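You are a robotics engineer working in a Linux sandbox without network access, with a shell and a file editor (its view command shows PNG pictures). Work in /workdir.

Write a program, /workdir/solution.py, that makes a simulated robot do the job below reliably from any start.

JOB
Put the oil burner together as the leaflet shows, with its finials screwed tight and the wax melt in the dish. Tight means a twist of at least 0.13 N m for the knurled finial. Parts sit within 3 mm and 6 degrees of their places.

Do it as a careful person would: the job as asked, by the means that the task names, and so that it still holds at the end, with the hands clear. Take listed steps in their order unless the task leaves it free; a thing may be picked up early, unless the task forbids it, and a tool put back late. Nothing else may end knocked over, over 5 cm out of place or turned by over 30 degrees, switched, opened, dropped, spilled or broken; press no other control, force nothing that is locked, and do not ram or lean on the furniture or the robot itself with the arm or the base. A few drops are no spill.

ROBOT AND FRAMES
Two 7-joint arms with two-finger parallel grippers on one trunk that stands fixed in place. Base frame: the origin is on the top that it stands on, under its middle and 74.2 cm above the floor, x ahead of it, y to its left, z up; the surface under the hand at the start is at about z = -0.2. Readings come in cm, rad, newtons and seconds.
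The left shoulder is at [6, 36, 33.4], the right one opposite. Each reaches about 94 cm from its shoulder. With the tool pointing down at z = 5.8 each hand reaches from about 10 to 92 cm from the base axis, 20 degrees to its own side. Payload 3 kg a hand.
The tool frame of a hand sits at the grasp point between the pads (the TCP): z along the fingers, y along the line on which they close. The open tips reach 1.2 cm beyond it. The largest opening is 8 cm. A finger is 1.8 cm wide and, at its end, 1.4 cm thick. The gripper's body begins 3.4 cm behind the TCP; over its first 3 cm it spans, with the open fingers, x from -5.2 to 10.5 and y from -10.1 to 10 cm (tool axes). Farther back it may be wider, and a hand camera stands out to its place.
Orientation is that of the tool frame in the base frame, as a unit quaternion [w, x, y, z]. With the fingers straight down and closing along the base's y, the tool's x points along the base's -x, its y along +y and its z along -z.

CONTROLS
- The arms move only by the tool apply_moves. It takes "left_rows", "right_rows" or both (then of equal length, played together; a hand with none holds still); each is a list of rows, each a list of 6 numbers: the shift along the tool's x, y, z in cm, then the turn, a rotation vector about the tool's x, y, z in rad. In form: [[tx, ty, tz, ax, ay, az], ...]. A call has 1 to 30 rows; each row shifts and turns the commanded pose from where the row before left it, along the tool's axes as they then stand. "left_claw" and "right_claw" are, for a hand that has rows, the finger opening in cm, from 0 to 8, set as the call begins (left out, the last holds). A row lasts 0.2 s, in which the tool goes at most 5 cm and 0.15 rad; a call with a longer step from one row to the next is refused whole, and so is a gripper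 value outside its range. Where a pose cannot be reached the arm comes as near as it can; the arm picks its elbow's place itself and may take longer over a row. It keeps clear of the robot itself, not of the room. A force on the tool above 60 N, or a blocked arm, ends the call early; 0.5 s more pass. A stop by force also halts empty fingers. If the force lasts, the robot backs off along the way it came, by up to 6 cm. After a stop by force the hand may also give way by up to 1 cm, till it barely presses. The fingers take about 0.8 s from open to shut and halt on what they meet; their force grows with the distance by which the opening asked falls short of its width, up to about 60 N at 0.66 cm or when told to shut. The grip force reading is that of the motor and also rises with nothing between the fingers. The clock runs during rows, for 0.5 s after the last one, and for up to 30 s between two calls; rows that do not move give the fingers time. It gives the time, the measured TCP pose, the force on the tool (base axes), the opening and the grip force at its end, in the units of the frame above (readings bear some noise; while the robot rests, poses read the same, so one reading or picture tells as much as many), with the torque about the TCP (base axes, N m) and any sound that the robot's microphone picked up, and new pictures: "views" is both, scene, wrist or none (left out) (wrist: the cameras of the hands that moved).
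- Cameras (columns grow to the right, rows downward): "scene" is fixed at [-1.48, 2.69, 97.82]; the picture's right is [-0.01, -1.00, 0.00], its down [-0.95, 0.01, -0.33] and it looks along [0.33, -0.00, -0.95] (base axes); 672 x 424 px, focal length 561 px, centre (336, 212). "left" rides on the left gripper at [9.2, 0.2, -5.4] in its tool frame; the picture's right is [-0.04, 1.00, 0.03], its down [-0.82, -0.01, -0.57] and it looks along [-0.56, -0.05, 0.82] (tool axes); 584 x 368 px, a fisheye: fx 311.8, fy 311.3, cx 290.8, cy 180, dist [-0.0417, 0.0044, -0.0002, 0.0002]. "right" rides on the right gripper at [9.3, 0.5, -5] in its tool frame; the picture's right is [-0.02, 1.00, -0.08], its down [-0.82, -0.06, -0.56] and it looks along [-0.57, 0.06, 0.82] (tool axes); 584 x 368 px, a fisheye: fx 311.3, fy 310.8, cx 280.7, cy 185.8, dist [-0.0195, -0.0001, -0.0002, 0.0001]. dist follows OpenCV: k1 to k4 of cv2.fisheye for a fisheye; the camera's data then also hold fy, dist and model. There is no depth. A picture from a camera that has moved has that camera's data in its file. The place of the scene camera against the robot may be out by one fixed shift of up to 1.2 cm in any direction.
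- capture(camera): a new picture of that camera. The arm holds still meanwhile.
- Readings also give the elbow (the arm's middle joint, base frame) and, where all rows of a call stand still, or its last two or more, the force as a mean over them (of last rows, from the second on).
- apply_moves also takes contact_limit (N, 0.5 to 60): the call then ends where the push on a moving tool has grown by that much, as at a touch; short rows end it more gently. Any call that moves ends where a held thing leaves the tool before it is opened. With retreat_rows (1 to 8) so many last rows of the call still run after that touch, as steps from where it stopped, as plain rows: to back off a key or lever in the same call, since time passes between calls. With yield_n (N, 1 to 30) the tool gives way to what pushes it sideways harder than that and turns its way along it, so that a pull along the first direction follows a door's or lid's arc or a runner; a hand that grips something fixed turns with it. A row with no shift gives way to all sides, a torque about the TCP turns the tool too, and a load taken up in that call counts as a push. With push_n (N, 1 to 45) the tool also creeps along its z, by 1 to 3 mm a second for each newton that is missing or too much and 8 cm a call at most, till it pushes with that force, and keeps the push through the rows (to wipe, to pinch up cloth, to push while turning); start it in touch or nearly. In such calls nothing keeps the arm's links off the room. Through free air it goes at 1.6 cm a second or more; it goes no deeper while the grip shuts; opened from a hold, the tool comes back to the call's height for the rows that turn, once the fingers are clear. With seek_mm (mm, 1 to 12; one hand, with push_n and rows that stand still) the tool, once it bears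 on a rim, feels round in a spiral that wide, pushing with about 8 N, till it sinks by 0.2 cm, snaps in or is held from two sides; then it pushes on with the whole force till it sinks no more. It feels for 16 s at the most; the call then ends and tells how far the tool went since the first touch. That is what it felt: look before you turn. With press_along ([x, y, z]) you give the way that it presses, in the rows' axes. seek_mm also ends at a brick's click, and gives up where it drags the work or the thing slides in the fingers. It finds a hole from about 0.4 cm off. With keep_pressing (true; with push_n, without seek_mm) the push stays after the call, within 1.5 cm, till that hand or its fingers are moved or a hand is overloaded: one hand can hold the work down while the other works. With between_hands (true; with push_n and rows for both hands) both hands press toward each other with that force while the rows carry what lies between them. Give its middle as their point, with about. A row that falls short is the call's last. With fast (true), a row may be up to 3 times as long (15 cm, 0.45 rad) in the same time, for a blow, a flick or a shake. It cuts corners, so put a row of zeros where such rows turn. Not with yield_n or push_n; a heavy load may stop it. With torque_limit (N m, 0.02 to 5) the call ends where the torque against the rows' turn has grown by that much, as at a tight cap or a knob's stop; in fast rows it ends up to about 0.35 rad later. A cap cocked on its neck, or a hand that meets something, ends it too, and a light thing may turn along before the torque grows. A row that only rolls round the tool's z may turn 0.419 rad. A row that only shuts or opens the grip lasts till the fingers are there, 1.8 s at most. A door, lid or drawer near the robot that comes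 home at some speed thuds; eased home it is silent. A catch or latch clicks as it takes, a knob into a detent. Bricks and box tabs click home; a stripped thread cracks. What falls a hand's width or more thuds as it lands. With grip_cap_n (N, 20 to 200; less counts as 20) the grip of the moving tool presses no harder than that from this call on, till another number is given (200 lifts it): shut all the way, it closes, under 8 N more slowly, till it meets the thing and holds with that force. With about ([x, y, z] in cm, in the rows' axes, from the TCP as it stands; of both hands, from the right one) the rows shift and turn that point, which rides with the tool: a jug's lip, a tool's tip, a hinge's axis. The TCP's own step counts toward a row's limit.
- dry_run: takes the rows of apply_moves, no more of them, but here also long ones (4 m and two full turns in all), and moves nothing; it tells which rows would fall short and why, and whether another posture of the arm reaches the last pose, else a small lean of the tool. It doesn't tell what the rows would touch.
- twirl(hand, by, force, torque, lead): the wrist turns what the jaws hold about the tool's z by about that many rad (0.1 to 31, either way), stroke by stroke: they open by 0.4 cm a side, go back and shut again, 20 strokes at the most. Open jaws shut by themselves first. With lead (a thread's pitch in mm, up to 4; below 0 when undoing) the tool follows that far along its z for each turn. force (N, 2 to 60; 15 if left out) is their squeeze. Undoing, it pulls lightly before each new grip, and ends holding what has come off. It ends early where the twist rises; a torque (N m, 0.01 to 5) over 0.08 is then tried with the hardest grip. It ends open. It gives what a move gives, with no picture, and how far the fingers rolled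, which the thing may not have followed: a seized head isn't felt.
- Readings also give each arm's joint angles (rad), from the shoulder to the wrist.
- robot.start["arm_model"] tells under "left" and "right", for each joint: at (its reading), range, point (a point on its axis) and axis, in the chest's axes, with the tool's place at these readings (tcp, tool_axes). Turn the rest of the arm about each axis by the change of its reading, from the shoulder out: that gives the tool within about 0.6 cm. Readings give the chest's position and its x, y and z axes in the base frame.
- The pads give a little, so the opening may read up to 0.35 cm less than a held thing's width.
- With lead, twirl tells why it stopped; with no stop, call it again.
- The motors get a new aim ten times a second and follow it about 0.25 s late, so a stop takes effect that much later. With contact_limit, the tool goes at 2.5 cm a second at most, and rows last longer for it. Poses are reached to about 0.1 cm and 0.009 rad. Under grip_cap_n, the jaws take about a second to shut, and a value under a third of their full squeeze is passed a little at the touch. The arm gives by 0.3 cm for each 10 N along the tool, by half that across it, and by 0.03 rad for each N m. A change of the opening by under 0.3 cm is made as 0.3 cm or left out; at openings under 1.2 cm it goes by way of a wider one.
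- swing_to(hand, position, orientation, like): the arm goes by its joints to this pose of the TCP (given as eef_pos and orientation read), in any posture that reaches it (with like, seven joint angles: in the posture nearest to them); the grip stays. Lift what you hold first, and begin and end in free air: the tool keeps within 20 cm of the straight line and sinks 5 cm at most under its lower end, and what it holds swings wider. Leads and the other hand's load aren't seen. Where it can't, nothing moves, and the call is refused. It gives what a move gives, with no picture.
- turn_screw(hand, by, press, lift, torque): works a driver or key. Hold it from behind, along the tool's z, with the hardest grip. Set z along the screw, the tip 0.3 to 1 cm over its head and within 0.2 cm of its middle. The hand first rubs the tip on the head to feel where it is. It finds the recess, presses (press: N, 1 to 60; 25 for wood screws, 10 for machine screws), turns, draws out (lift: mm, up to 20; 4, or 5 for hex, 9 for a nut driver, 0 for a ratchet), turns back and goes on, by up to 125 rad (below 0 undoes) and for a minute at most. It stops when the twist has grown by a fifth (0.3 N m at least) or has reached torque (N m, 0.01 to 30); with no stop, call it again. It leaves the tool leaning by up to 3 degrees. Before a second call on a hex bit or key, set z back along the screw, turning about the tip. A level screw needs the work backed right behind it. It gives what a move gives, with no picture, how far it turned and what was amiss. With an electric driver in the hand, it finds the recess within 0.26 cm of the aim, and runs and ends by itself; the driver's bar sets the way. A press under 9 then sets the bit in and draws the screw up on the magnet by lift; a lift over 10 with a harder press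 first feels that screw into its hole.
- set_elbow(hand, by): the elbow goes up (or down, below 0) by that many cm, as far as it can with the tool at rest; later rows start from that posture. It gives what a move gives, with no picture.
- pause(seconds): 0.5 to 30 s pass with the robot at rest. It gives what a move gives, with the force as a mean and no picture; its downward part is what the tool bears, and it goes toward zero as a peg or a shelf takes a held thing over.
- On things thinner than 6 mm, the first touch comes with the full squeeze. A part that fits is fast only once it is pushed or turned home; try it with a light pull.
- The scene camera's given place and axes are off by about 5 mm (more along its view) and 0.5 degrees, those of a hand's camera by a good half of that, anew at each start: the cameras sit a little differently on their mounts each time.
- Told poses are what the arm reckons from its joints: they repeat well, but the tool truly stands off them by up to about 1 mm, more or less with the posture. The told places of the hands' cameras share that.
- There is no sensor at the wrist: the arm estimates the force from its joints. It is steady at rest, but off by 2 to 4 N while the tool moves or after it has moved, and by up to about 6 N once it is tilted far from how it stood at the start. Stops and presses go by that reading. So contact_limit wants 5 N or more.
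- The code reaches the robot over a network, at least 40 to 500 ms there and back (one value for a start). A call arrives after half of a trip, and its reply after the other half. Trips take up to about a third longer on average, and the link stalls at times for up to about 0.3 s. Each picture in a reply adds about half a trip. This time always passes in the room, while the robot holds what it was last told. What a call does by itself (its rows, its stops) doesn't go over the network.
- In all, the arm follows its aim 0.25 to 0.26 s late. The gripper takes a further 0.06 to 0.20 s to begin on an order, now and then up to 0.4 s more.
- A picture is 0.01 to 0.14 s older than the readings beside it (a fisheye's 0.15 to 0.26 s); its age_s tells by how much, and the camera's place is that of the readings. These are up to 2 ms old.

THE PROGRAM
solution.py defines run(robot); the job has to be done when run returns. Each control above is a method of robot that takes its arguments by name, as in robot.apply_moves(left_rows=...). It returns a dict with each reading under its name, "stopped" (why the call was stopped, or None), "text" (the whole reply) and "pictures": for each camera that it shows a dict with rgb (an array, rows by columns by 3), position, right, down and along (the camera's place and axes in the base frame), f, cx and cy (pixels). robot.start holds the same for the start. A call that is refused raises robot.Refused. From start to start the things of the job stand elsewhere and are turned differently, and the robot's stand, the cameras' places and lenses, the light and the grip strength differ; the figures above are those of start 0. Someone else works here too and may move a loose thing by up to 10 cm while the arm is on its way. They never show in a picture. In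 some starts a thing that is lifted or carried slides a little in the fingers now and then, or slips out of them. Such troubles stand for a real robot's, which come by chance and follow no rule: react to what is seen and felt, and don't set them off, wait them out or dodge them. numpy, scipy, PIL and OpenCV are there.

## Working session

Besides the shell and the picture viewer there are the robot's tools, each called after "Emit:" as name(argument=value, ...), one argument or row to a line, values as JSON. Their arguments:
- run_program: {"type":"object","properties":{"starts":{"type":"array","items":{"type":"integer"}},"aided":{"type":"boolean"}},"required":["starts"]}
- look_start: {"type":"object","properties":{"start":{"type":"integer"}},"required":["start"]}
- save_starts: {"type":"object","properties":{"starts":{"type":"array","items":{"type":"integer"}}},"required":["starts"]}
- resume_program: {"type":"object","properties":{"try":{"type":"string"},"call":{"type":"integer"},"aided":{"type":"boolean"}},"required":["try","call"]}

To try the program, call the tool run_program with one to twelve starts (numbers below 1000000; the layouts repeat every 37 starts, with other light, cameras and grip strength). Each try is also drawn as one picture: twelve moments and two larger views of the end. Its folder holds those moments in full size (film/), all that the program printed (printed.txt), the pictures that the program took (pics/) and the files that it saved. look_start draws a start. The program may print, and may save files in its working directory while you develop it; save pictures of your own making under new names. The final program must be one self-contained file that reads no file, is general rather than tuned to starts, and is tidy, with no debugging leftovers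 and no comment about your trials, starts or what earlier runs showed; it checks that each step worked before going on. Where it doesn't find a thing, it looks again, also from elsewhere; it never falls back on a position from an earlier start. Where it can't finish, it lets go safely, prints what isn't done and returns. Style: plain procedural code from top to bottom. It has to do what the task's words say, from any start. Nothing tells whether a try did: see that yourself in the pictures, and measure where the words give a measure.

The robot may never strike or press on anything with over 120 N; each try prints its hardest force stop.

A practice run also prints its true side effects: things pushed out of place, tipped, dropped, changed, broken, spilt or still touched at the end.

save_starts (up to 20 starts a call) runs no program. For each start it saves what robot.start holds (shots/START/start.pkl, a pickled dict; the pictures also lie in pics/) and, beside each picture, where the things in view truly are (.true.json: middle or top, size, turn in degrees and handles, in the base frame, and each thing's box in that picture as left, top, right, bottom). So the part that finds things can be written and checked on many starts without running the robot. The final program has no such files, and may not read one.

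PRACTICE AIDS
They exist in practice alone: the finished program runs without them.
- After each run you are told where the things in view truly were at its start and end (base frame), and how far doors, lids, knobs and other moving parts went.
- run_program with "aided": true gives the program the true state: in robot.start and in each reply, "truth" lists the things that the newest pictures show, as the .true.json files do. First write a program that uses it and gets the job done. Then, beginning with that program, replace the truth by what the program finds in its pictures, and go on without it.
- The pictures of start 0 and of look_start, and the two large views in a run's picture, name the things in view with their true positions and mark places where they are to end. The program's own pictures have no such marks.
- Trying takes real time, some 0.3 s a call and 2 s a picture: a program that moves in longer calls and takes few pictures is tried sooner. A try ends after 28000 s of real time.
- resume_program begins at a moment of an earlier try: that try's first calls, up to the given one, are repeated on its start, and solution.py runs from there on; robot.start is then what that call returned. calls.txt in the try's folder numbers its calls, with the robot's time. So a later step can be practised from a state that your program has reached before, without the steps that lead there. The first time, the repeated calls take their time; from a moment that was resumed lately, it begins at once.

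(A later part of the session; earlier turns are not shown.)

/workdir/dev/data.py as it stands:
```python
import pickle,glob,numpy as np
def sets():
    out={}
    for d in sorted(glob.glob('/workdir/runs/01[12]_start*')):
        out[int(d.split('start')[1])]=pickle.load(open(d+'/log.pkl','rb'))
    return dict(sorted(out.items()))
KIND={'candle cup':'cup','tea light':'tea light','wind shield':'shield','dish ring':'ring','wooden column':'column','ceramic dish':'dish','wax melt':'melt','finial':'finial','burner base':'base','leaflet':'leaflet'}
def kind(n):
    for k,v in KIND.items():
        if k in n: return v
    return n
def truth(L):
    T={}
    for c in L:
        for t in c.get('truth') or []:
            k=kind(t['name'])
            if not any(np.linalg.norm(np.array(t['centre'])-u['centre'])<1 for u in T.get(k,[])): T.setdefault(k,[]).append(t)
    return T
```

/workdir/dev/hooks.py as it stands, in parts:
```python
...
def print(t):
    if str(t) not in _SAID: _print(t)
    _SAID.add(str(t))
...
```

```bash
cd /workdir; cat src/j_task.py
```

```text
# ---------------------------------------------------------------- getting to know the table

def clear_the_stage(job):
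    """Lift both hands over everything, and park the left arm out of the way."""
    (park_p,), (park_R,) = forward(job.arms["left"], LEFT_PARK)[:2]
    p, R = pose(job, "left")
    rows = rows_through([(p, R), (np.r_[p[:2], 38], R), (park_p, park_R)])
    noted(job, job.robot.apply_moves(left_rows=np.array(rows).tolist()))
    with suppress(job.robot.Refused):
        swing(job, "left", park_p, park_R, LEFT_PARK)
    p, R = pose(job)
    slide(job, np.r_[p[:2], 38], R)


def survey(job):
    """Pictures of the whole table, each time from other places than the time before."""
    views = []
    for x, y, yaw in SURVEYS[job.surveys % len(SURVEYS)]:
        stop = np.array([x, y, 34.0]), down(yaw, 25)
        if job.room is None:
            follow(job, path_through(job, [stop]))
        else:
            travel(job, *stop)
        if job.now["right_finger_gap"] < 7.5:
            set_gap(job, 8)
        views.append(look(job))
    job.surveys += 1
    return views


def find_base(job):
    """Find the base, measure it and the camera's mount from close by, and take stock of the parts."""
    views = []
    while job.base is None:
        if job.surveys >= len(SURVEYS):
            raise Setback("the work board is not to be seen")
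        views += survey(job)
        job.white = median_tint(views, grid(np.arange(7, 14), np.arange(-20, 21), 0))
        job.base = find_board(views, job.white)
    cloth = to_world(job.base, grid(np.arange(-7, 14), np.r_[-27:-9, 9:27], -PLATE_THICK))
    job.green = median_tint(views, cloth) - job.white
    job.eye = views[0].told_eye
    for stops in ([], [(0, 25), (60, -15), (120, 20), (180, 0), (-40, -5)]):
        for yaw, pitch in stops:
            travel(job, *plan_look(job, job.base.p + 3 * Z, line_of_sight(yaw, 32 - pitch), 20))
            views.append(look(job))
        job.base, job.mount = calibrate([aimed(view, np.zeros(6)) for view in views], job.base)
        views = [masked(aimed(view, job.mount)) for view in views]
        take_stock(job, views)
    if edge_share(views, job.base) < 0.5:
        raise Setback("the burner's base is not to be made out")


def is_new(job, part, but=None):
    """Whether this sighting is good, and of something other than the parts that are known."""
    points = to_world(part, np.outer([0.2, 0.5, 0.8], part.height * Z))
    return part.rating > SURE and all(outside_by(other, points).min() > 0.2
                                      for other in job.loose + job.fitted if other is not but)


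def take_stock(job, views):
    """Find the loose parts, and map what else stands on the table."""
    job.leaflet = find_leaflet(job, [view for view in views if view.eye[2] > 35])
    cells, filled = find_clutter(job, views)
    tall = cells[filled & (cells[..., 2] > 12)]
    job.loose = []
    for name in sorted(KINDS, key=lambda name: (name == "shield", -KINDS[name].radius)):
        tinted = [coloured(job, view, name) for view in views]
        for fallen in (False, True):
            for part in search(job, tinted, name, *TABLE_AREA, fallen) if missing(job, name) else []:
                middle = middle_of(part)
                on_clutter = name == "shield" and part.rating < 0.55 and (flat(tall - middle) < 2).any()
                if missing(job, name) and not on_clutter:
                    part = refine(job, tinted, part.rest, True)
                    job.loose += [part] if is_new(job, part) else []
    job.room = np.vstack([robot_balls(job), leaflet_balls(job.leaflet), clutter_balls(cells, filled, job.loose)])


def missing(job, name):
    return KINDS[name].count - sum(part.name == name for part in job.loose + job.fitted)


def past(view, parts):
    """The view without the pixels that these parts cover."""
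    clear = view.clear.copy()
    for part in parts:
        cv2.fillConvexPoly(clear, cv2.convexHull(trace(view, part)[1].astype(np.int32)), 0)
    return changed(view, clear=clear)


def follow_base(job, views):
    """Move the base, and all that is on the board, to where these views show it."""
    views, old = [past(view, job.fitted) for view in views], job.base
    span, fits = (0, -0.5, 0.5, -1, 1), []
    for shift in grid(span, span, 0).reshape(-1, 3):
        fit, _ = fit_edges(views, changed(old, p=old.p + shift), [0.1, 0.1, 0, 0, 0, 0.01, 0], (7, 4, 2, 2))
        fits.append(changed(fit, edges=edge_share(views, fit) - 0.12 * flat(fit.p - old.p)))
        if fits[0].edges > 0.8:
            break
    base = max(fits, key=lambda fit: fit.edges)
    if base.edges > 0.45:
        on_board = [part for part in job.loose if part.p[2] > old.p[2] - (PLATE_THICK + 0.3) * old.scale]
        for part in job.fitted + on_board:
            part.p = to_world(base, to_local(old, part.p))
        job.base = base


# ---------------------------------------------------------------- picking up

def sight(job, view, part):
    """The part as this view shows it, where it was or else nearby; None if it is gone."""
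    still, _ = fit_edges([view], snap_to_colour([view], part, 0.45), [0.2, 0.2, 0, 0, 0, 0.1, 0], (5, 3, 2))
    still = rated([view], still)
    if still.rating > 0.55:
        return still
    middle = middle_of(part)
    for fallen in (False, True):
        for found in search(job, [view], part.name, middle - 12, middle + 12, fallen):
            if found.rating > still.rating + 0.1 and is_new(job, found, but=part):
                return found
    return still if is_new(job, still, but=part) else None


def close_in(job, part):
    """Look at the part from two sides, ending right over it; gives the grasp that fits what is seen last."""
    views, like = [], None
    for _ in range(7):
        grasp = plan_grasp(job, part, like)
        if grasp is not None and len(views) > 1 and miss(job, *grasp.poses[-1]) < 1:
            return grasp
        if grasp is not None and views:
            travel(job, *grasp.poses[-1])
            like = grasp.poses[-1][1]
        else:
            yaw = yaw_of(pose(job)[1] if grasp is None else grasp.poses[0][1])
            side = 60 if yaw_of(pose(job)[1]) >= yaw else -60
            travel(job, *plan_look(job, middle_of(part), line_of_sight(yaw + side, 35)))
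        if abs(job.now["right_finger_gap"] - opening_for(part)) > 0.3:
            set_gap(job, opening_for(part))
        view = coloured(job, look(job), part.name)
        seen = sight(job, view, part)
        if seen is None:
            job.loose = [other for other in job.loose if other is not part]
            raise Setback(f"the {part.name} is no longer where it was")
        shift = (middle_of(seen) - middle_of(part)) * [1, 1, 0]
        views = (views if flat(shift) < 0.5 else []) + [view]
        rest = changed(seen.rest, p=seen.rest.p + (middle_of(seen) - middle_of(seen.rest)) * [1, 1, 0])
        vars(part).update(vars(refine(job, views, rest, True)))
    raise Setback(f"there is no grasp of the {part.name}")


def draw_back(job):
    """Take the hand out of the work: straight up over the burner, elsewhere back along its fingers."""
    p, R = job.aim
    if flat(p - job.base.p) < 7:
        hangs = 2 if job.held is None else job.held.p[2] + 1.5
        goal = np.r_[p[:2], max(p[2], to_world(job.base, ROD_HEIGHT * Z)[2] + 1.5 + hangs)]
        return slide(job, goal, R, 0.5, contact_limit=20)
    return slide(job, p - 5 * R[:, 2], R) if p[2] < floor_height(job, p) + 9 else None


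def take_hold(job, part, grasp):
    p, R = grasp.poses[0]
    if falls_short(job, rows_through([job.aim, (p, R)], 2)):
        raise Setback(f"the arm does not reach the {part.name} this way")
    settle(job, p - (part.height - part.hold + 1) * R[:, 2], R, 0.5, contact_limit=8)
    settle(job, p, R, 0.25, contact_limit=8)
    held = in_hand(grasp.part, *pose(job))
    set_gap(job, 0)
    if not holds(job, part):
        raise Setback(f"the fingers missed the {part.name}")
    job.loose = [other for other in job.loose if other is not part]
    job.held = changed(held, p=held.p - to_world(held, held.hold * Z) * Y)


def square_up(job):
    """Slide a ring that only the fingertips hold square onto its rails, where the fingers get down beside them.

    Gives whether it did so and let go of the ring.
    """
    ring = in_world(job.held, *job.aim)
    _, aside, above = to_local(job.base, ring.p) - [0, RAILS_ASIDE, RAIL_HEIGHT - PLATE_THICK]
    skew = (turn_of(job.base.R.T @ ring.R)[2] + np.pi / 6) % (np.pi / 3) - np.pi / 6
    if job.held.p[2] < PAD_TIP - 0.15 or abs(above) > 0.3 or abs(aside) + abs(skew) < 0.15:
        return False
    R = spin(Z, -skew) @ job.aim[1]
    slide(job, ring.p - aside * job.base.R[:, 1] - R @ job.held.p, R, 0.3, contact_limit=8)
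    ring = let_go(job, HOVER * Z)
    job.loose.append(changed(ring, rest=ring))
    return True


def easiest(job, name):
    """The loose part of this kind with the best grasp."""
    parts = [part for part in job.loose if part.name == name]
    if len(parts) > 1:
        parts.sort(key=lambda part: getattr(plan_grasp(job, part), "cost", np.inf))
    return parts[0]


# ---------------------------------------------------------------- putting down

def check_grip(job):
    """See how the part sits in the fingers by now; gives the view past it."""
    view, held = coloured(job, look(job), job.held.name), job.held
    own = changed(view, eye=(view.eye - view.p) @ view.R, axes=view.axes @ view.R)
    spread = [0.2, 0.03, 0.2, 0, 0.1, 0.1 * (held.name == "ring"), 0]
    touch = to_world(held, held.hold * Z)
    fits = []
    for aside, slid, swung in grid((0, -0.4, 0.4), (0, -0.4, 0.4, 0.8, 1.2), (0, -0.2, 0.2)).reshape(-1, 3):
        guess = changed(held, p=touch + spin(Y, swung) @ (held.p - touch) + [aside, 0, slid], R=spin(Y, swung) @ held.R)
        fit, _ = fit_edges([own], guess, spread, (8, 5, 3, 2))
        fits.append(changed(fit, edges=edge_share([own], fit) - 0.1 * np.linalg.norm(fit.p - held.p)))
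        if fits[0].edges > 0.6:
            break
    fit = max(fits, key=lambda fit: fit.edges)
    has_slid = np.linalg.norm(fit.p - held.p) > 0.12 and fit.edges > edge_share([own], held) + 0.08
    if fit.edges > 0.3 and (has_slid or held.name in ("ring", "column")):
        job.held = fit
    return past(view, [in_world(job.held, view.p, view.R)])


def lower(job, height, mouth):
    """Lower the tool by feel to this height, slowly at the height mouth; gives by how much it stays above.

    A part that only rubs is sent on for as long as it gets any farther.
    """
    above = np.inf
    for limit in (6, 7, 8, 9, 10):
        for goal, stride in ((max(mouth - 0.6, height + 0.6), 0.12), (height + 0.6, 0.3), (height - 0.5, 0.12)):
            p, R = job.aim
            if p[2] > goal + 0.3 and slide(job, np.r_[p[:2], goal], R, stride, contact_limit=limit):
                break
        before, above = above, pose(job)[0][2] - height
        if above < HOME_WITHIN or above > before - 0.15:
            break
    return above


def let_go(job, back):
    """Open the fingers and draw the hand back by this shift; gives the part where it was left."""
    p, R = job.aim
    held, job.held = job.held, None
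    set_gap(job, 2 * held.radius * held.scale + 0.6)
    slide(job, p + 2 * unit(back), R, 0.7)
    slide(job, p + back, R)
    return in_world(held, p, R)


def set_aside(job):
    """Put the held part on a free spot of the board, upright if the grasp allows, to take it again from there."""
    tips_at = np.degrees(np.arctan2(2 * job.held.radius, job.held.height))
    leans = [lean for lean in range(-35, 36, 5) if abs(lean) < 0.85 * tips_at] + [-90, 90, -120, 120, 180]
    release = plan_release(job, free_spots(job, job.held), leans)
    travel(job, *release.poses[1])
    check_grip(job)
    p, R = plan_release(job, [release.seat], leans, like=release.poses[0][1]).poses[0]
    slide(job, p + Z, R, 0.5, contact_limit=8)
    lower(job, p[2], p[2])
    part = let_go(job, -HOVER * R[:, 2])
    if tilt(part.R) < 45:
        part = changed(part, p=release.seat.p, R=part.R if part.name == "ring" else np.eye(3))
    else:
        job.failed.append((p, R))
    job.loose.append(changed(part, rest=part))


def seat_of(job, step):
    """The step's part as it stands when it is home."""
    name, rod, _, home = step
    place = np.zeros(3) if rod is None else ROD_CIRCLE * around(3)[rod]
    return changed(make_part(name, to_world(job.base, place + home * Z), job.base.R, job.base.scale), cost=0.0)


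def put_home(job, step):
    """Bring the held part over its seat, lower it by feel and let go of it."""
    name, _, meets, home = step
    scale = job.base.scale
    over = (ROD_HEIGHT + (3 if name in ("dish", "melt") else 1.8) - home) * scale
    mouth = (meets - home) * scale
    short = THREAD * (name == "finial")

    def release_pose(like):
        return plan_release(job, [seat_of(job, step)], like=like).poses[0]

    p, R = release_pose(None)
    travel(job, p + over * Z, R)
    for _ in range(3):
        follow_base(job, [check_grip(job)])
        p, R = release_pose(R)
        if pose(job)[0][2] > p[2] + mouth + 4:
            settle(job, p + over * Z, R)
            settle(job, p + (mouth + 1) * Z, R, 0.5, contact_limit=8)
            check_grip(job)
            p, R = release_pose(R)
        settle(job, p + (mouth + 0.35) * Z, R, 0.4, contact_limit=8)
        above = lower(job, p[2] + short, p[2] + mouth)
        if above > max(HOME_WITHIN, mouth - short - 0.3):
            play(job, [np.zeros(6)] * 2, push_n=8, seek_mm=3, press_along=(-R[2]).tolist())
            above = lower(job, p[2] + short, p[2] + mouth)
        if abs(above) < HOME_WITHIN and flat(pose(job)[0] - p) < 0.55:
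            let_go(job, max(over, HOVER) * Z)
            return
        slide(job, np.r_[job.aim[0][:2], p[2] + mouth + 1.2], R, 0.7)
    raise Setback(f"the {name} does not go home")


def see_seat(job, step, proud=0.0):
    """The step's part as it is seen at or about its seat, or None. Seated, it stands at most this proud of home."""
    views = []
    for again in range(3):
        seat = seat_of(job, step)
        view = None if again else look(job)
        if again or np.linalg.norm(pixels(view, middle_of(seat)) - view.centre) > 100 or view.eye[2] > 32:
            yaw = yaw_of(pose(job)[1])
            travel(job, *plan_look(job, middle_of(seat), line_of_sight(yaw + (60 if yaw < 100 else -120), 30)))
            view = look(job)
        views.append(coloured(job, view, seat.name))
        follow_base(job, views)
        seat = seat_of(job, step)
        guess = changed(seat, p=seat.p + 0.7 * proud * Z)
        fit = rated(views, fit_edges(views, guess, [0.06, 0.06, 0.3] + [0.03] * 3 + [0], (5, 3, 2, 2))[0])
        off = middle_of(fit) - middle_of(seat)
        if fit.edges > 0.4 and np.linalg.norm(off - np.clip(off[2], 0, proud) * Z) < HOME_WITHIN and tilt(fit.R) < 5:
            return changed(seat, seated=True, seen=fit)
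    guesses = [snap_to_colour(views, changed(seat, p=seat.p + up * Z), 1.5) for up in (0, 0.5, 1.0)]
    fit = max((refine(job, views, guess, True) for guess in guesses), key=lambda fit: fit.rating)
    return changed(fit, seated=False) if fit.rating > SURE else None


def roll_to(job, angle, **options):
    """Roll the wrist to this joint angle, following the thread; gives the angle that it went."""
    before = job.now["right_joint angles"][6]
    count = int(abs(angle - before) / 0.4) + 1
    play(job, [np.array([0, 0, LEAD / (2 * np.pi), 0, 0, 1]) * (angle - before) / count] * count, **options)
    return job.now["right_joint angles"][6] - before


def tighten(job, p, torque, by):
    """Twirl the finial between the open fingers, which stand at p; gives whether its twist rose to this torque."""
    roll_to(job, job.arms["right"].range[6, 0] + 1.85)
    settle(job, p, down(yaw_of(pose(job)[1])))
    set_gap(job, job.now["right_finger_gap"], force=200)
    reply = noted(job, job.robot.twirl(hand="right", by=by, force=40, torque=torque, lead=10 * LEAD))
    return "rose to the torque" in reply["text"]


def screw_down(job, step):
    """Run the finial down its rod in long strokes of the wrist with a light grip, then tighten it."""
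    width = 2 * KINDS["finial"].radius * job.base.scale
    first, last = job.arms["right"].range[6] + [0.35, -0.35]
    p, R = seat_of(job, step).p + (PAD_TIP + 0.4) * Z, down(yaw_of(pose(job)[1]))
    travel(job, p + 3 * Z, R)
    set_gap(job, width + 0.9)
    settle(job, p, R, 0.4, contact_limit=8)
    turned = 0.0
    for _ in range(12):
        roll_to(job, first)
        settle(job, p, down(yaw_of(pose(job)[1])))
        set_gap(job, 0, force=20)
        if abs(job.now["right_finger_gap"] - width) > 0.4:
            raise Setback("the finial is not on its rod")
        stroke = roll_to(job, last, torque_limit=0.35)
        turned += stroke
        set_gap(job, width + 0.9)
        if stroke < 1 or turned > 2 * np.pi * THREAD * job.base.scale / LEAD:
            break
    for twist in TWISTS:
        if tighten(job, p, twist, 4):
            tighten(job, p, twist + 0.05, 0.6)
            slide(job, p + HOVER * Z, job.aim[1], 1.5)
            return
    raise Setback("the finial does not come tight")


# ---------------------------------------------------------------- the job

def back_out(job):
    """After a setback: draw the hand back, and set down what it still holds."""
    if job.held is None and job.now["right_finger_force"] > 5:
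        set_gap(job, job.now["right_finger_gap"] + 0.9)
    draw_back(job)
    if job.held is not None:
        set_aside(job)


def fetch(job, name):
    """Take a part of this kind; gives whether the hand now holds it in a way that suits its seat."""
    if not any(part.name == name for part in job.loose):
        take_stock(job, survey(job))
        return False
    part, job.next = job.next or easiest(job, name), None
    grasp = close_in(job, part)
    take_hold(job, part, grasp)
    if name == "ring" and square_up(job):
        return False
    if slide(job, job.aim[0] + 1.5 * Z, job.aim[1], 0.5, contact_limit=15) or draw_back(job):
        raise Setback(f"the {name} does not come free")
    if not grasp.direct:
        set_aside(job)
        job.next = job.loose[-1]
    return grasp.direct


def try_step(job, step):
    """One go at a step; gives whether its part is home."""
    name = step[0]
    if not job.carried:
        job.carried = fetch(job, name)
        if not job.carried:
            return False
        put_home(job, step)
    part = see_seat(job, step, THREAD * (name == "finial")) if missing(job, name) else None
    if name == "finial" and part is not None and part.seated:
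        screw_down(job, step)
        part = see_seat(job, step)
        if part is None or not part.seated:
            raise Setback("the finial is not down on the ring")
    job.carried = False
    if part is None:
        return False
    (job.fitted if part.seated else job.loose).append(part)
    job.next = None if part.seated else part
    return part.seated


def do_step(job, step):
    job.failed, set_back = [], False
    for _ in range(20):
        try:
            if set_back:
                back_out(job)
            set_back = False
            if try_step(job, step):
                return
        except (Setback, job.robot.Refused) as trouble:
            print(f"{step[0]}: {trouble}")
            job.failed.append(job.chosen)
            set_back = True
    raise Setback(f"the {step[0]} could not be fitted")


def leave(job):
    """End with empty fingers, well over the work."""
    try:
        back_out(job)
    except (Setback, job.robot.Refused) as trouble:
        print(trouble)
    if job.held is not None:
        lower(job, floor_height(job, pose(job)[0]), 0)
        let_go(job, HOVER * Z)
    slide(job, *raised(job, *pose(job), 28))


def run(robot):
    job = Record(robot=robot, now={}, arms={hand: load_arm(robot.start, hand) for hand in ("left", "right")},
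                 mount=np.zeros(6), surveys=0, base=None, room=None, loose=[], fitted=[], held=None,
                 next=None, carried=False, failed=[])
    noted(job, robot.start)
    try:
        clear_the_stage(job)
        find_base(job)
        for step in STEPS:
            do_step(job, step)
            job.base.bare = False
    except (Setback, robot.Refused) as trouble:
        print(f"Stopped: {trouble}. Not done: " + ", ".join(step[0] for step in STEPS[len(job.fitted):]))
    if job.room is not None:
        leave(job)
```

```bash
cd /workdir/dev; cat hooks.py; echo ------; cat rj.py; echo -----; cat ds.py; echo -----; cat g1.py; echo -----; cat g2.py; echo ----; cat g3.py; cat build.sh; cat ed.py; cat lg.sh
```

```text
# ---- DEV HOOKS
import pickle, time, traceback
np.set_printoptions(precision=2, suppress=True, linewidth=200)
_LOG, _TXT, _J = [], [], [None]
_NAMES = {'cup': 'candle cup', 'tea light': 'tea light', 'shield': 'wind shield', 'ring': 'dish ring', 'column': 'wooden column', 'dish': 'ceramic dish', 'melt': 'wax melt', 'finial': 'finial'}
def _say(*a):
    _TXT.append(f"{_J[0].now['clock']:.0f} " + ' '.join(f'{x:.2f}' if isinstance(x, (float, np.floating)) else str(x) for x in a))
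def _err(part):
    T = [t for t in _J[0].now.get('truth') or [] if _NAMES[part.name] in t['name']]
    m = middle_of(part); s = f"{part.name}{m} t{tilt(part.R):.0f} c{getattr(part,'colour',0):.2f} e{getattr(part,'edges',0):.2f}"
    if not T: return s
    t = min(T, key=lambda t: np.linalg.norm(m - t['centre'])); return s + f" err{m - t['centre']} T{t['tilt']}"
def _wrap(name, after):
    f = globals()[name]
    def g(job, *a, **k):
        _J[0] = job; before = dict(vars(job))
        try: r = f(job, *a, **k)
        except Setback as e:
            if not getattr(e, 'said', 0): _say('SETBACK', name, e); e.said = 1
            raise
        after(job, r, before, *a, **k); return r
    globals()[name] = g
def _plain(x): return {k: v for k, v in vars(x).items() if k not in ('outline', 'rest', 'seen')} if x is not None else None
def _look(job, v, b):
    c = dict(job.now['pictures']['right']); c['rgb'] = cv2.imencode('.png', c['rgb'])[1]
    c.update(p=v.p, R=v.R, gap=v.gap, truth=job.now.get('truth'), mount=job.mount, base=_plain(job.base), held=_plain(job.held), clock=job.now['clock'],
             room=job.room, holders=getattr(job,'holders',None), white=getattr(job, 'white', None), green=getattr(job, 'green', None), q=job.now['right_joint angles'], ql=job.now['left_joint angles'],
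             tag=[f.name for f in traceback.extract_stack() if f.name not in ('g', '_look')][-1], loose=[_plain(p) for p in job.loose], fitted=[_plain(p) for p in job.fitted])
    _LOG.append(c)
def _world(job, h):
    p, R = pose(job); return changed(h, p=p + R @ h.p, R=R @ h.R)
def _play(job, r, b, rows, hand='right', **k):
    t = job.now['text']
    if r or 'out of reach' in t or 'heard' in t or 'seek_mm' in k:
        _say('  stop', pose(job)[0], job.now['right_wrist_force'], list(k), [l[:110] for l in t.split('\n') if not l.startswith(('left_', 'right_', 'chest', 'clock', 'right joints', 'left joints', 'stops so', 'stopped in'))])
_wrap('look', _look); _wrap('play', _play)
_wrap('take_stock', lambda job, r, b, v: _say('stock #%d' % len(_LOG), job.base.p, job.base.scale, job.mount, *['\n     ' + _err(p) for p in job.loose]))
_wrap('sight', lambda job, r, b, v, p: _say('  sight #%d' % (len(_LOG) - 1), r and _err(r)))
_wrap('close_in', lambda job, r, b, p: _say('GRASP', _err(p), 'direct', r.direct, 'room', r.room, 'tilt', tilt(-r.poses[0][1]), 'cost', r.cost))
_wrap('square_up', lambda job, r, b: _say('  square', r, b['held'].p))
_wrap('take_hold', lambda job, r, b, p, g: _say('  held', job.now['right_finger_gap'], _err(_world(job, job.held))))
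_wrap('check_grip', lambda job, r, b: _say('  grip #%d' % (len(_LOG) - 1), job.held.p - b['held'].p, np.degrees(turn_of(job.held.R @ b['held'].R.T)), _err(_world(job, job.held))))
_wrap('follow_base', lambda job, r, b, v: _say('  base', job.base is not b['base'], job.base.p - b['base'].p, edge_share([past(x, job.fitted) for x in v], job.base)))
_wrap('lower', lambda job, r, b, *a: _say('  lower', r))
_wrap('see_seat', lambda job, r, b, s, *a: _say('SEAT #%d' % (len(_LOG) - 1), r and (r.seated, getattr(r,'seen',r).p - seat_of(job, s).p, _err(getattr(r,'seen',r)))))
_wrap('set_aside', lambda job, r, b: _say('ASIDE', _err(job.loose[-1])))
_wrap('screw_down', lambda job, r, b, s: _say('SCREWED'))
_wrap('falls_short', lambda job, r, b, rows: r and _say('  SHORT', job.robot.dry_run(right_rows=np.array(rows[:30]).tolist())['text'][20:170]))
_wrap('travel', lambda job, r, b, p, R: None)
_wrap('back_out', lambda job, r, b: None)
_wrap('try_step', lambda job, r, b, s: None)
_TR = []
class _Proxy:
    def __init__(self, r): self._r = r
    def __getattr__(self, n):
        f = getattr(self._r, n)
        if n in ('start', 'Refused'): return f
        def g(**k):
            r = f(**k); rows = np.array(k.get('right_rows') or [[0] * 6])
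            who = [x.name for x in traceback.extract_stack() if x.name not in ('g', 'play', 'slide')][-2:]
            if 'right_eef_pos' in r:
                _TR.append(f"{len(_TR) + 1} {r['clock']:.1f} {'/'.join(who)} {n if n != 'apply_moves' else ''} {len(rows)}{rows.sum(0)} { {a: b for a, b in k.items() if 'rows' not in a} } p{np.array(r['right_eef_pos'])} q{np.array(r['right_joint angles'])} F{np.array(r['right_wrist_force'])} M{np.array(r['right_moment'])} g{r['right_finger_gap']} "
                    + str([l[:160] for l in r['text'].split('\n') if not l.startswith(('left_', 'right_', 'chest', 'clock', 'right joints', 'left joints', 'stops so', 'stopped in'))]) + (' STOP ' + str(r['stopped'])[:70] if r['stopped'] else ''))
            return r
        return g
_print, _SAID = print, set()
def print(t):
    if str(t) not in _SAID: _print(t)
    _SAID.add(str(t))
_run = run
def run(robot):
    try: _run(_Proxy(robot))
    except Exception: _say(traceback.format_exc()); _print('EXC', traceback.format_exc()[-150:])
    finally:
        open('trace.txt', 'w').write('\n'.join(_TR) + '\n'); open('log.txt', 'w').write('\n'.join(_TXT) + '\n')
        _print('fitted', len(_J[0].fitted), 'clock', _J[0].now['clock'], 'cpu', round(time.process_time()))
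        pickle.dump(_LOG, open('log.pkl', 'wb'))
------
# rebuild a job from a run's log
from prep import *
import sys,os
st=pickle.load(open('/workdir/shots/0/start.pkl','rb'))
arms={h:load_arm(st,h) for h in('left','right')}
def part_of(d):
    p=Record(**d,outline=ring_outline if d['name']=='ring' else round_outline); return changed(p,rest=p)
def views_of(run):
    L=pickle.load(open(f'/workdir/runs/{run}/log.pkl','rb')); V=[]
    for c in L:
        c['rgb']=cv2.imdecode(c['rgb'],1); V.append(changed(masked(aimed(make_view(c,c['p'],c['R'],c['gap']),L[-1]['mount'])),rgb=c['rgb'],tag=c['tag'],c=c))
    return V
def job_at(V,i,room=True):
    c=V[i].c; x,y,z,w=Rotation.from_matrix(c['R']).as_quat()
    job=Record(failed=[],holders=c.get('holders'),aim=(c['p'],c['R']),base=Record(**c['base'],outline=base_outline),white=c['white'],green=c['green'],mount=c['mount'],arms=arms,eye=V[0].told_eye,fitted=[],held=c['held'] and part_of(c['held']),
      now={'right_joint angles':c['q'],'left_joint angles':c['ql'],'right_eef_pos':c['p'],'right_orientation':[w,x,y,z],'right_finger_gap':c['gap']})
    if c.get('room') is not None: job.room=c['room']
    elif room: b=job.base.bare; job.base.bare=True; take_stock(job,V[:11]); job.base.bare=b
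    job.loose=[part_of(d) for d in c['loose']]; job.fitted=[part_of(d) for d in c['fitted']]
    return job
def explain(job,p,R):
    here, gap = pose(job), job.now["right_finger_gap"]
    near = obstacles(job, (here[0] + p) / 2, flat(here[0] - p) / 2 + 35)
    print('from',here[0],np.array(job.now['right_joint angles']),'to',p,posture(arms['right'],p,R),clearance(job, near, *here, gap, job.held), clearance(job, near, p, R, gap, job.held))
    for height in (0, 16, 21, 27, 35, 42):
        stops = [raised(job, *end, height) for end in (here, (p, R)) if end[0][2] < height - 1]
        path = path_through(job, stops + [(p, R)])
        if path is None: print(height,None); continue
        c=[clearance(job, near, *step[1:], gap, job.held) for step in path]; i=np.argmin(c)
        print(height,round(c[i],2),i,len(c),path[i][1],round(arm_clearance(job, near, [step[0] for step in path]),2))
import json
def pic_view(run,n,V0,gap):
    f=f'/workdir/runs/{run}/pics/{n:03d}_right'; c=json.load(open(f+'.json')); c['rgb']=cv2.imread(f+'.png')[...,::-1].copy()
    A=np.array([c['right'],c['down'],c['along']]); R=turn(turn_of(A.T@V0[0].told_axes)); p=np.array(c['position'])-R@V0[0].told_eye
    return changed(masked(aimed(make_view(c,p,R,gap),V0[-1].c['mount'])),rgb=c['rgb'])
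-----
# cache of all views with their job state
from rj import *
NAMES = {'cup': 'candle cup', 'tea light': 'tea light', 'shield': 'wind shield', 'ring': 'dish ring', 'column': 'wooden column', 'dish': 'ceramic dish', 'melt': 'wax melt', 'finial': 'finial','base':'burner base'}
def raw(pat):
    for f in sorted(glob.glob(f'/workdir/runs/{pat}/log.pkl')):
        L=pickle.load(open(f,'rb'))
        for i,c in enumerate(L): yield f.split('/')[-2].replace('_start','s'),i,c,L
def mk(c,L):
    c=dict(c); c['rgb']=cv2.imdecode(c['rgb'],1); return changed(masked(aimed(make_view(c,c['p'],c['R'],c['gap']),L[-1]['mount'])),rgb=c['rgb'],tag=c['tag'],c=c)
def near_truth(c,name,m):
    T=[t for t in c['truth'] or [] if NAMES[name] in t['name']]
    return min(T,key=lambda t:np.linalg.norm(m-t['centre'])) if T else None
-----
from ds import *
import sol
D=[]
for run,i,c,L in raw('02[04]_*'):
    if c['tag']!='check_grip': continue
    h=part_of(c['held']); w=in_world(h,c['p'],c['R']); t=near_truth(c,h.name,middle_of(w))
    if t is None or h.name=='ring' or t['tilt']>45: continue
    job=Record(white=c['white'],green=c['green'])
    v=coloured(job,mk(c,L),h.name); own=changed(v,eye=(v.eye-v.p)@v.R,axes=v.axes@v.R,c=None,tint=None)
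    own.tone=own.tone.astype(np.float16); own.colour=own.colour.astype(np.float16); own.clear=own.clear.astype(np.uint8)
    D.append((run,i,own,c['held'],(np.array(t['centre'])-c['p'])@c['R'],t['tilt']))
pickle.dump(D,open('/tmp/grip.pkl','wb'))
-----
from ds import *
import sol,collections
D=pickle.load(open('/tmp/grip.pkl','rb'))
def outline2(part,eye):
    e=round_outline(part,eye)
    if part.name=='finial':
        sp=around(26); e=np.vstack([e,circle(part.high*Z,part.radius-.05,sp[sp@eye>part.radius])])
    return e
def cands(own,held):
    spread=[0.2,0.03,0.2,0,0.1,0,0]; touch=to_world(held,held.hold*Z); fits=[rated([own],held)]
    for aside,slid,swung in grid((0,-.5,.5),(0,-.4,.4,.8,1.2),(0,-.2,.2)).reshape(-1,3):
        g=changed(held,p=touch+spin(Y,swung)@(held.p-touch)+[aside,0,slid],R=spin(Y,swung)@held.R)
        fits.append(rated([own],fit_edges([own],g,spread,(8,5,3,2))[0]))
    return [(middle_of(f),f.R[:,2],f.colour,f.edges) for f in fits]
out=[]
for run,i,own,h,T,tl in D[int(sys.argv[1])::2]:
    own=changed(own,tone=own.tone.astype(np.float32),colour=own.colour.astype(np.float32),clear=own.clear.astype(np.float32))
    held=part_of(h); out.append((run,i,held.name,T,own.R,cands(own,changed(held,outline=outline2)),cands(own,held) if held.name=='finial' else None))
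pickle.dump(out,open(f'/tmp/gr{sys.argv[1]}.pkl','wb'))
----
from load import *
import pickle
O=pickle.load(open('/tmp/gr0.pkl','rb'))+pickle.load(open('/tmp/gr1.pkl','rb'))
for k in KINDS:
    R=[o for o in O if o[2]==k]
    if not R: continue
    for col in ([5,6] if k=='finial' else [5]):
        good=np.array([(o[col][0][2],o[col][0][3],o[col][1][3]) for o in R if np.linalg.norm(o[col][0][0]-o[3])<.25])
        print(k,col,len(good),'colour',np.percentile(good[:,0],[0,10,50]),'edges',np.percentile(good[:,1],[0,10,50]),'refit',np.percentile(good[:,2],[0,10,50]))
for o in sorted(O,key=lambda o:o[:2]):
    c=o[5]
    if np.linalg.norm(c[0][0]-o[3])>.25:
        b=max(c[1:],key=lambda f:f[3]+.5*f[2]); n=min(c,key=lambda f:np.linalg.norm(f[0]-o[3]))
        print(*o[:3],'as is',np.array(c[0][2:]),'refit',np.array(c[1][2:]),'best',np.array(b[2:]),b[0]-o[3],'nearest',np.array(n[2:]),round(np.linalg.norm(n[0]-o[3]),2))
#!/bin/bash
cd /workdir; if [ "$1" = final ]; then cat src/[a-z]_*.py > solution.py; else cat src/[a-z]_*.py dev/hooks.py > solution.py; fi
python3 -c "import ast;ast.parse(open('solution.py').read())"; wc -l solution.py
def rep(f,a,b,n=1):
    p='/workdir/src/'+f; s=open(p).read(); assert s.count(a)>=1,(f,a); assert n!=1 or s.count(a)==1,('many',f,a); open(p,'w').write(s.replace(a,b))
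def fn(f,name,new):
    import re
    p='/workdir/src/'+f; s=open(p).read(); a=s.index('def '+name+'('); m=re.search(r'\n\n\n(?=\S)',s[a:]); b=a+m.start() if m else len(s.rstrip('\n'))
    s=s[:a]+new.strip('\n')+s[b:] if new.strip() else s[:a].rstrip('\n')+s[b:]
    open(p,'w').write(s)
#!/bin/bash
cat /workdir/runs/$1/${2:-log}.txt | sed 's/array//g; s/np.float64//g; s/\([ \[-]\)0\./\1./g; s/  */ /g; s/\[ /[/g; s/ \]/]/g'
```

```bash
cd /workdir/dev; cat load.py; cat prep.py | head -40; python3 g3.py | sed 's/\([ \[-]\)0\./\1./g; s/  */ /g'
```

```text
import glob,types,sys,time
m=types.ModuleType('sol'); src=''.join(open(f).read() for f in sorted(glob.glob('/workdir/src/[a-z]_*.py')))
if open('/workdir/dev/sol.py').read()!=src: open('/workdir/dev/sol.py','w').write(src)
from sol import *
np.set_printoptions(precision=2,suppress=True,linewidth=220)
from load import *
from data import *
from mont import mont
CAL=pickle.load(open('/workdir/dev/calib.pkl','rb'))
def prep(s,left=True):
    L=pickle.load(open(glob.glob(f'/workdir/runs/01[12]_start{s}')[0]+'/log.pkl','rb'))
    white,m,p,R,sc=CAL[s]; base=Record(p=p,R=R,scale=sc,outline=base_outline,bare=True); V=[]
    mk=lambda c,m: changed(masked(aimed(make_view(c,c['p'],c['R'],c['gap']),m)),tag=c['tag'].replace('light','tea light'),rgb=c['rgb'],hand=c['hand'])
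    V=[mk(c,m) for c in L if c['hand']=='right']
    if left:
        W=[mk(c,np.zeros(6)) for c in L if c['hand']=='left']; wl=median_tint(W,grid(np.arange(7,14),np.arange(-20,21),-.4))
        b,ml=calibrate(W,base); ml[:3]+=(base.p-b.p)@W[0].R
        V+=[changed(masked(aimed(v,ml)),tint=v.tint-wl+white) for v in W[1:3]]
    return V,base,white,truth(L)
def crop(v,target,half,n=300):
    z=unit(np.array(target,float)-v.eye); x=unit(np.cross(z,Z)); y=np.cross(z,x)
    g=np.linspace(-half,half,n); P=np.array(target)+g[None,:,None]*x+g[:,None,None]*y
    uv=pixels(v,P).astype(np.float32)
    im=cv2.remap(v.rgb,uv[...,0],uv[...,1],cv2.INTER_CUBIC)[...,::-1].copy()
    im=(255*(im/255.)**.7).astype(np.uint8)
    def to(Q):
        d=Q-v.eye; d=d/(d@z)[:,None]*((target-v.eye)@z); return (np.c_[d@x,d@y]/half+1)*(n-1)/2
    return im,to

def draw(v,part,half=None,n=300,txt=''):
    im,to=crop(v,to_world(part,Z*part.height/2),half or np.hypot(part.radius*(1.5 if part.name=='ring' else 1),part.height/2)*1.25,n)
    for q in to(to_world(part,trace(v,part)[0])): cv2.circle(im,tuple(np.round(q).astype(int)),1,(0,0,255),-1)
    cv2.putText(im,txt,(3,14),0,.5,(0,255,255),1)
    return im
def from_truth(k,t,base):
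    z=base.p[2]-1.5*base.scale
    if t['foot_top_z'][0]<z-.4: z-=.85*base.scale
    return make_part(k,np.r_[t['centre'][:2],z],np.eye(3),base.scale)
cup 5 45 colour [.09 .3 .41] edges [.18 .31 .48] refit [.4 .45 .68]
tea light 5 48 colour [.01 .06 .19] edges [.14 .25 .43] refit [.35 .43 .71]
shield 5 43 colour [.44 .51 .68] edges [.4 .45 .51] refit [.45 .51 .57]
column 5 59 colour [.2 .33 .59] edges [.47 .54 .67] refit [.63 .77 .84]
finial 5 71 colour [-.02 .27 .57] edges [.16 .36 .58] refit [.57 .64 .77]
finial 6 71 colour [-.02 .27 .57] edges [.12 .27 .54] refit [.52 .59 .79]
dish 5 30 colour [.11 .57 .72] edges [.42 .54 .68] refit [.61 .67 .76]
melt 5 17 colour [.32 .49 .81] edges [.13 .22 .67] refit [.68 .7 .79]
024s19 45 column as is [.43 .49] refit [.4 .55] best [.58 .86] [ .04 .1 -.04] nearest [.58 .86] .11
024s19 77 finial as is [.18 .05] refit [.33 .5 ] best [.62 .63] [-.11 -.03 -.09] nearest [.43 .52] .06
024s19 101 melt as is [.31 .08] refit [.82 .72] best [.82 .79] [ .02 -.06 .03] nearest [.82 .79] .07
024s23 76 finial as is [. .53] refit [. .61] best [.27 .88] [-.12 -.02 .21] nearest [-.05 .92] .04
024s23 77 finial as is [. .44] refit [. .6] best [.12 .9 ] [ . .02 -.05] nearest [.12 .9 ] .06
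024s23 78 finial as is [. .47] refit [. .44] best [.59 .81] [-.8 .04 .48] nearest [. .54] .1
024s3 54 finial as is [.03 .19] refit [.21 .72] best [.28 .82] [ .17 -.01 -.12] nearest [.34 .75] .14
024s3 55 finial as is [.18 .63] refit [.17 .67] best [.21 .79] [-.07 . .06] nearest [.21 .79] .09
024s3 56 finial as is [.29 .63] refit [.36 .69] best [.59 .83] [-.15 -.01 .04] nearest [.59 .83] .15
024s30 18 tea light as is [-.02 .15] refit [.27 .77] best [.27 .79] [-.05 .06 -.06] nearest [. .38] .1
024s33 69 finial as is [.04 .15] refit [.32 .58] best [.62 .84] [ .41 -.04 -.33] nearest [.62 .75] .09
024s33 90 melt as is [.13 .05] refit [.83 .89] best [.83 .91] [ .02 .02 -.09] nearest [.83 .9 ] .06
024s55 46 finial as is [. .04] refit [-.08 .22] best [.61 .68] [-.37 -.04 .21] nearest [.56 .61] .05
024s55 47 finial as is [-.02 .41] refit [-.08 .45] best [.38 .74] [-.06 .03 .02] nearest [.4 .71] .02
024s55 48 finial as is [. .24] refit [. .29] best [.54 .77] [-.25 -.03 .15] nearest [.53 .73] .08
024s55 63 finial as is [. .4] refit [. .39] best [.52 .79] [-.05 .06 .04] nearest [.52 .72] .08
024s55 64 finial as is [. .41] refit [-. .43] best [.55 .67] [-.03 -.03 .07] nearest [.5 .49] .04
024s55 65 finial as is [.21 .23] refit [.11 .44] best [.69 .81] [ .06 .02 -.07] nearest [.66 .8 ] .05
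024s9 24 cup as is [.02 .09] refit [.53 .63] best [.43 .8 ] [-.07 -.04 .07] nearest [.43 .8 ] .1
024s9 29 tea light as is [. .28] refit [. .34] best [.28 .83] [-.05 . -.01] nearest [.28 .83] .06
```

```bash
cd /workdir/dev; cat > x.py <<'E'
from load import *
import pickle
O=pickle.load(open('/tmp/gr0.pkl','rb'))+pickle.load(open('/tmp/gr1.pkl','rb'))
for o in sorted(O,key=lambda o:o[:2]):
    c=o[5]
    if np.linalg.norm(c[0][0]-o[3])>.25:
        print(*o[:3],'true-held',o[3]-c[0][0],'true',o[3],'grav',-o[4][2])
E
python3 x.py | sed 's/\([ \[-]\)0\./\1./g; s/  */ /g'; ./lg.sh 024_start55 | grep -n -A28 'GRASP finial' | head -70 | cut -c1-230
```

```text
024s19 45 column true-held [ . -.1 1.31] true [-.05 -.1 4.24] grav [. . 1.]
024s19 77 finial true-held [-.45 .03 .46] true [-.55 .03 .97] grav [ .09 -. 1. ]
024s19 101 melt true-held [-.13 .06 .3 ] true [-.43 .06 1.69] grav [-.18 . .98]
024s23 76 finial true-held [.47 .01 .44] true [-.15 .01 .47] grav [-.51 . .86]
024s23 77 finial true-held [ .47 -.02 .44] true [-.16 -.02 .46] grav [-.51 .01 .86]
024s23 78 finial true-held [ .43 -.04 .47] true [-.2 -.04 .49] grav [-.58 .01 .81]
024s3 54 finial true-held [-.29 .02 .39] true [.06 .01 .67] grav [-.53 . .85]
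024s3 55 finial true-held [-.41 -. .29] true [ .04 -. .71] grav [-.57 -. .82]
024s3 56 finial true-held [-.35 .01 .32] true [.1 .01 .74] grav [-.41 .01 .91]
024s30 18 tea light true-held [ .03 -.05 .34] true [ .25 -.05 1.72] grav [ .18 -. .98]
024s33 69 finial true-held [-.35 .03 .42] true [-.75 .03 1. ] grav [-.43 -. .9 ]
024s33 90 melt true-held [-.01 -.01 .46] true [-.18 -.01 1.88] grav [-.17 -. .98]
024s55 46 finial true-held [.53 .04 .37] true [-.04 .04 .52] grav [-.14 . .99]
024s55 47 finial true-held [ .67 -.02 .53] true [-.05 -.02 .51] grav [-.12 . .99]
024s55 48 finial true-held [.74 .04 .56] true [.02 .04 .54] grav [-.02 . 1. ]
024s55 63 finial true-held [ .65 -.05 .55] true [ .01 -.04 .51] grav [-.14 -. .99]
024s55 64 finial true-held [.63 .04 .52] true [-.01 .04 .47] grav [-.14 -. .99]
024s55 65 finial true-held [ .46 -.02 .49] true [-.18 -.02 .44] grav [-.06 . 1. ]
024s9 24 cup true-held [.05 .04 .34] true [.24 .04 1.6 ] grav [ .18 -. .98]
024s9 29 tea light true-held [ .13 -. .4 ] true [ .34 -. 1.74] grav [ .18 -. .98]
110:350 GRASP finial[27.78 -34.3 .83] t0 c0.77 e0.72 err[.08 .1 .03] T0 direct True room 1.29 tilt 20.00 cost 1.58
111-356 held 1.91 finial[27.84 -34.35 .82] t1 c0.77 e0.72 err[.04 .15 .02] T0
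112-364 grip #45 [-.25 . -.38] [. 11.71 .] finial[33.41 5.04 13.71] t11 c0.77 e0.62 err[.41 .54 .31] T1
113-364 base True [-.01 .07 .] .99
114-368 stop [32.76 4.21 12.2] [.6, .4, .1] ['contact_limit'] []
115-369 stop [32.76 4.22 12.2] [.9, .6, -.4] ['contact_limit'] []
116-369 lower .81
117-378 stop [33.04 4.49 11.73] [2.0, .6, .8] ['push_n', 'seek_mm', 'press_along'] ['the right tool went since the first touch: [.28, .23, -.45]']
118-379 stop [33.04 4.49 11.73] [2.2, .6, .2] ['contact_limit'] []
119-381 stop [33.04 4.49 11.73] [2.0, .6, .4] ['contact_limit'] []
120-381 lower .34
121-382 grip #46 [-.12 . -.16] [. 1.83 -.] finial[33.49 5.07 12.94] t2 c0.77 e0.72 err[.49 .57 .44] T2
122-382 base True [.04 -.1 .] .98
123-386 stop [32.67 4. 12.18] [.6, 1.3, -1.5] ['contact_limit'] []
124-388 stop [32.71 3.97 12.19] [1.0, .3, -1.6] ['contact_limit'] []
125-388 lower .97
126-405 stop [32.73 3.76 12.17] [3.1, .4, 8.7] ['push_n', 'seek_mm', 'press_along'] ['the right tool went since the first touch: [.02, -.26, -.02]']
127-406 stop [32.7 3.66 12.14] [1.8, 1.8, -.4] ['contact_limit'] []
128-408 stop [32.6 3.73 12.14] [.1, 1.2, .4] ['contact_limit'] []
129-408 lower .92
130-409 grip #47 [. . .] [. . .] finial[33.03 4.29 12.85] t0 c0.77 e0.72 err[.43 .59 .45] T5
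131-409 base True [.03 -.03 .] .98
132-411 stop [32.71 3.92 12.16] [1.5, .5, .4] ['contact_limit'] []
133-414 stop [32.71 3.91 12.15] [1.8, .4, .2] ['contact_limit'] []
134-415 stop [32.72 3.92 12.15] [1.6, -.2, .7] ['contact_limit'] []
135-415 lower .93
136-432 stop [32.6 3.57 11.97] [.0, -2.9, 7.3] ['push_n', 'seek_mm', 'press_along'] ['the right tool went since the first touch: [-.15, -.37, -.17]']
137-433 stop [32.59 3.57 11.96] [1.0, -.6, .7] ['contact_limit'] []
138-435 stop [32.47 3.6 11.98] [1.2, -.4, .8] ['contact_limit'] []
--
148:459 GRASP finial[38.32 -7.01 1.67] t0 c0.81 e0.75 err[.02 -.01 -.03] T0 direct True room 1.50 tilt .00 cost .10
149-466 held 1.83 finial[38.32 -7. 1.67] t0 c0.81 e0.75 err[.02 -. -.03] T0
150-473 grip #51 [. . .] [. . .] finial[33.18 4.55 13.41] t0 c0.81 e0.75 err[-.02 .05 .01] T0
151-473 base True [.03 -.12 .] .96
152-476 stop [33.2 4.5 11.68] [.9, .5, -.6] ['contact_limit'] []
153-476 lower .03
154-481 base True [.01 .04 .] .93
155-481 SEAT #52 (True, ([.01, -. , .25]), 'finial[33.21 4.44 10.91] t0 c0.22 e0.56 err[.01 -.06 -.29] T0')
156-553 stop [33.15 4.46 11.12] [-.4, 3.2, -.8] ['torque_limit'] []
157-563 stop [33.26 4.51 11.17] [2.7, 2.4, -1.6] ['torque_limit'] []
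158-597 SCREWED
159-598 base True [. .07 .] .97
160-598 SEAT #53 (True, ([.01, .01, .02]), 'finial[33.21 4.53 10.68] t0 c0.34 e0.59 err[.01 .03 -.02] T0')
161-602 sight #54 finial[47.24 -2.26 .6] t125 c0.85 e0.70 err[.04 .04 -.1] T118
162-606 sight #55 finial[47.25 -2.26 .73] t117 c0.85 e0.72 err[.05 .04 .03] T118
163:606 GRASP finial[47.21 -2.31 .78] t115 c0.91 e0.75 err[.01 -.01 .08] T118 direct False room 1.02 tilt 5.15 cost 15.91
164-613 held 1.80 finial[47.17 -2.33 .77] t115 c0.91 e0.75 err[-.03 -.03 .07] T118
165-627 grip #56 [. . .] [. . .] finial[38.17 -10.82 5.59] t90 c0.91 e0.75 err[.07 -.02 -.01] T93
166-632 stop [38.52 -10.42 2.23] [2.8, .3, -1.2] ['contact_limit'] []
167-632 lower -.03
168-636 ASIDE finial[38.23 -10.79 1.61] t90 c0.91 e0.75 err[.03 .01 .01] T90
169-642 sight #57 finial[38.2 -10.78 1.61] t90 c0.84 e0.67 err[-. .02 .01] T90
170-645 sight #58 finial[38.25 -10.83 1.61] t90 c0.83 e0.72 err[.05 -.03 .01] T90
171:645 GRASP finial[38.22 -10.86 1.61] t90 c0.88 e0.68 err[.02 -.06 .01] T90 direct False room 1.50 tilt 19.86 cost 9.17
172-652 held 1.80 finial[38.19 -10.84 1.61] t90 c0.88 e0.68 err[-.01 -.04 .01] T90
173-663 grip #59 [.05 . .16] [-. 11.7 .] finial[38.74 -10.26 5.87] t8 c0.88 e0.78 err[-.06 .04 .07] T20
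174-668 stop [39.06 -9.64 2.34] [2.9, 2.1, -.9] ['contact_limit'] []
175-668 lower .09
176-672 ASIDE finial[38.85 -10.01 1.67] t0 c0.88 e0.78 err[-.15 -.21 -.03] T0
177-676 sight #60 finial[39. -9.82 1.67] t0 c0.79 e0.78 err[. -.02 -.03] T0
178-679 sight #61 finial[38.99 -9.79 1.67] t0 c0.73 e0.79 err[-.01 .01 -.03] T0
179:679 GRASP finial[39. -9.8 1.67] t0 c0.82 e0.78 err[-. -. -.03] T0 direct True room 1.50 tilt 10.00 cost .19
180-686 held 1.86 finial[38.98 -9.79 1.67] t0 c0.82 e0.78 err[-.02 .01 -.03] T0
181-693 grip #62 [-.54 . -.58] [. 2.04 -.] finial[26.64 8.75 13.93] t2 c0.82 e0.69 err[.34 .55 .43] T0
182-693 base True [-.07 .06 .] .95
183-695 stop [25.94 7.63 12.17] [-.6, -.1, .3] ['contact_limit'] []
184-698 stop [26.02 7.66 12.16] [.1, -.3, -1.9] ['contact_limit'] []
185-700 stop [26.02 7.64 12.16] [-.6, .1, -2.3] ['contact_limit'] []
186-700 lower .95
187-717 stop [26.07 7.39 12.12] [.6, .4, 4.7] ['push_n', 'seek_mm', 'press_along'] ['the right tool went since the first touch: [.05, -.27, -.04]']
```

```bash
cd /workdir/dev; cat > x.py <<'E'
from load import *
import pickle,itertools
O=pickle.load(open('/tmp/gr0.pkl','rb'))+pickle.load(open('/tmp/gr1.pkl','rb'))
def pick(o,a,b,c,near,col=5):
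    C=o[col] or o[5]; g=-o[4][2]; M=np.array([f[0] for f in C]); d=M-M[0]
    al=np.maximum(d@g,0); ac=np.linalg.norm(d-al[:,None]*g,axis=1)
    s=np.array([f[3]+a*f[2] for f in C])-b*al-c*ac
    i=s.argmax()
    if np.linalg.norm(d[i])<near and o[2]!='column': i=0
    return M[i]-o[3]
res=[]
for a,b,c,near,col in itertools.product((.25,.5,.75,1),(.1,.2,.4),(.2,.4,.6,.8),(.12,.2,.25,.3),(5,6)):
    e=np.array([np.linalg.norm(pick(o,a,b,c,near,col)) for o in O]); u=np.array([np.linalg.norm(o[5][0][0]-o[3])<.25 for o in O])
    res.append(((e>.25).sum(),(e[u]>.25).sum(),(e>.18).sum(),round(np.sqrt((e**2).mean()),3),a,b,c,near,col))
for r in sorted(res)[:14]: print(*r)
print(*sorted(res)[-1])
for o in O:
    e=pick(o,.5,.2,.6,.25)
    if np.linalg.norm(e)>.2: print(*o[:3],e,o[3]-o[5][0][0])
E
python3 x.py | sed 's/\([ \[-]\)0\./\1./g; s/  */ /g'
```

```text
7 1 12 .111 .25 .2 .2 .3 5
8 1 13 .138 .25 .4 .2 .3 5
8 2 13 .132 .5 .4 .2 .3 5
8 2 15 .132 .75 .4 .4 .2 5
8 2 15 .133 .75 .4 .4 .12 5
9 0 14 .134 .75 .4 .4 .3 5
9 1 15 .123 .25 .1 .2 .3 5
9 1 15 .133 .75 .4 .4 .25 5
9 4 16 .112 .25 .2 .2 .25 5
9 5 18 .113 .25 .2 .2 .12 5
9 5 18 .113 .25 .2 .2 .2 5
10 3 15 .134 .75 .4 .2 .3 5
10 3 16 .117 .5 .2 .2 .3 5
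10 4 17 .139 .25 .4 .2 .25 5
34 22 46 .189 1 .1 .2 .12 6
024s23 76 finial [-.47 -.01 -.44] [.47 .01 .44]
024s23 78 finial [-.8 .04 .48] [ .43 -.04 .47]
024s3 55 finial [ .41 . -.29] [-.41 -. .29]
024s30 18 tea light [-.03 .05 -.34] [ .03 -.05 .34]
024s33 69 finial [ .35 -.03 -.42] [-.35 .03 .42]
024s55 46 finial [-.37 -.04 .21] [.53 .04 .37]
024s55 48 finial [-.56 -.04 .36] [.74 .04 .56]
024s55 63 finial [-.2 .05 .14] [ .65 -.05 .55]
024s55 65 finial [-.39 .02 .26] [ .46 -.02 .49]
020s30 38 shield [-. -.16 .13] [ . .16 -.13]
024s19 77 finial [ .37 -.03 -.22] [-.45 .03 .46]
024s3 54 finial [ .17 -.01 -.12] [-.29 .02 .39]
024s3 56 finial [ .35 -.01 -.32] [-.35 .01 .32]
024s55 47 finial [-.67 .02 -.53] [ .67 -.02 .53]
024s55 64 finial [-.43 -.03 .34] [.63 .04 .52]
```

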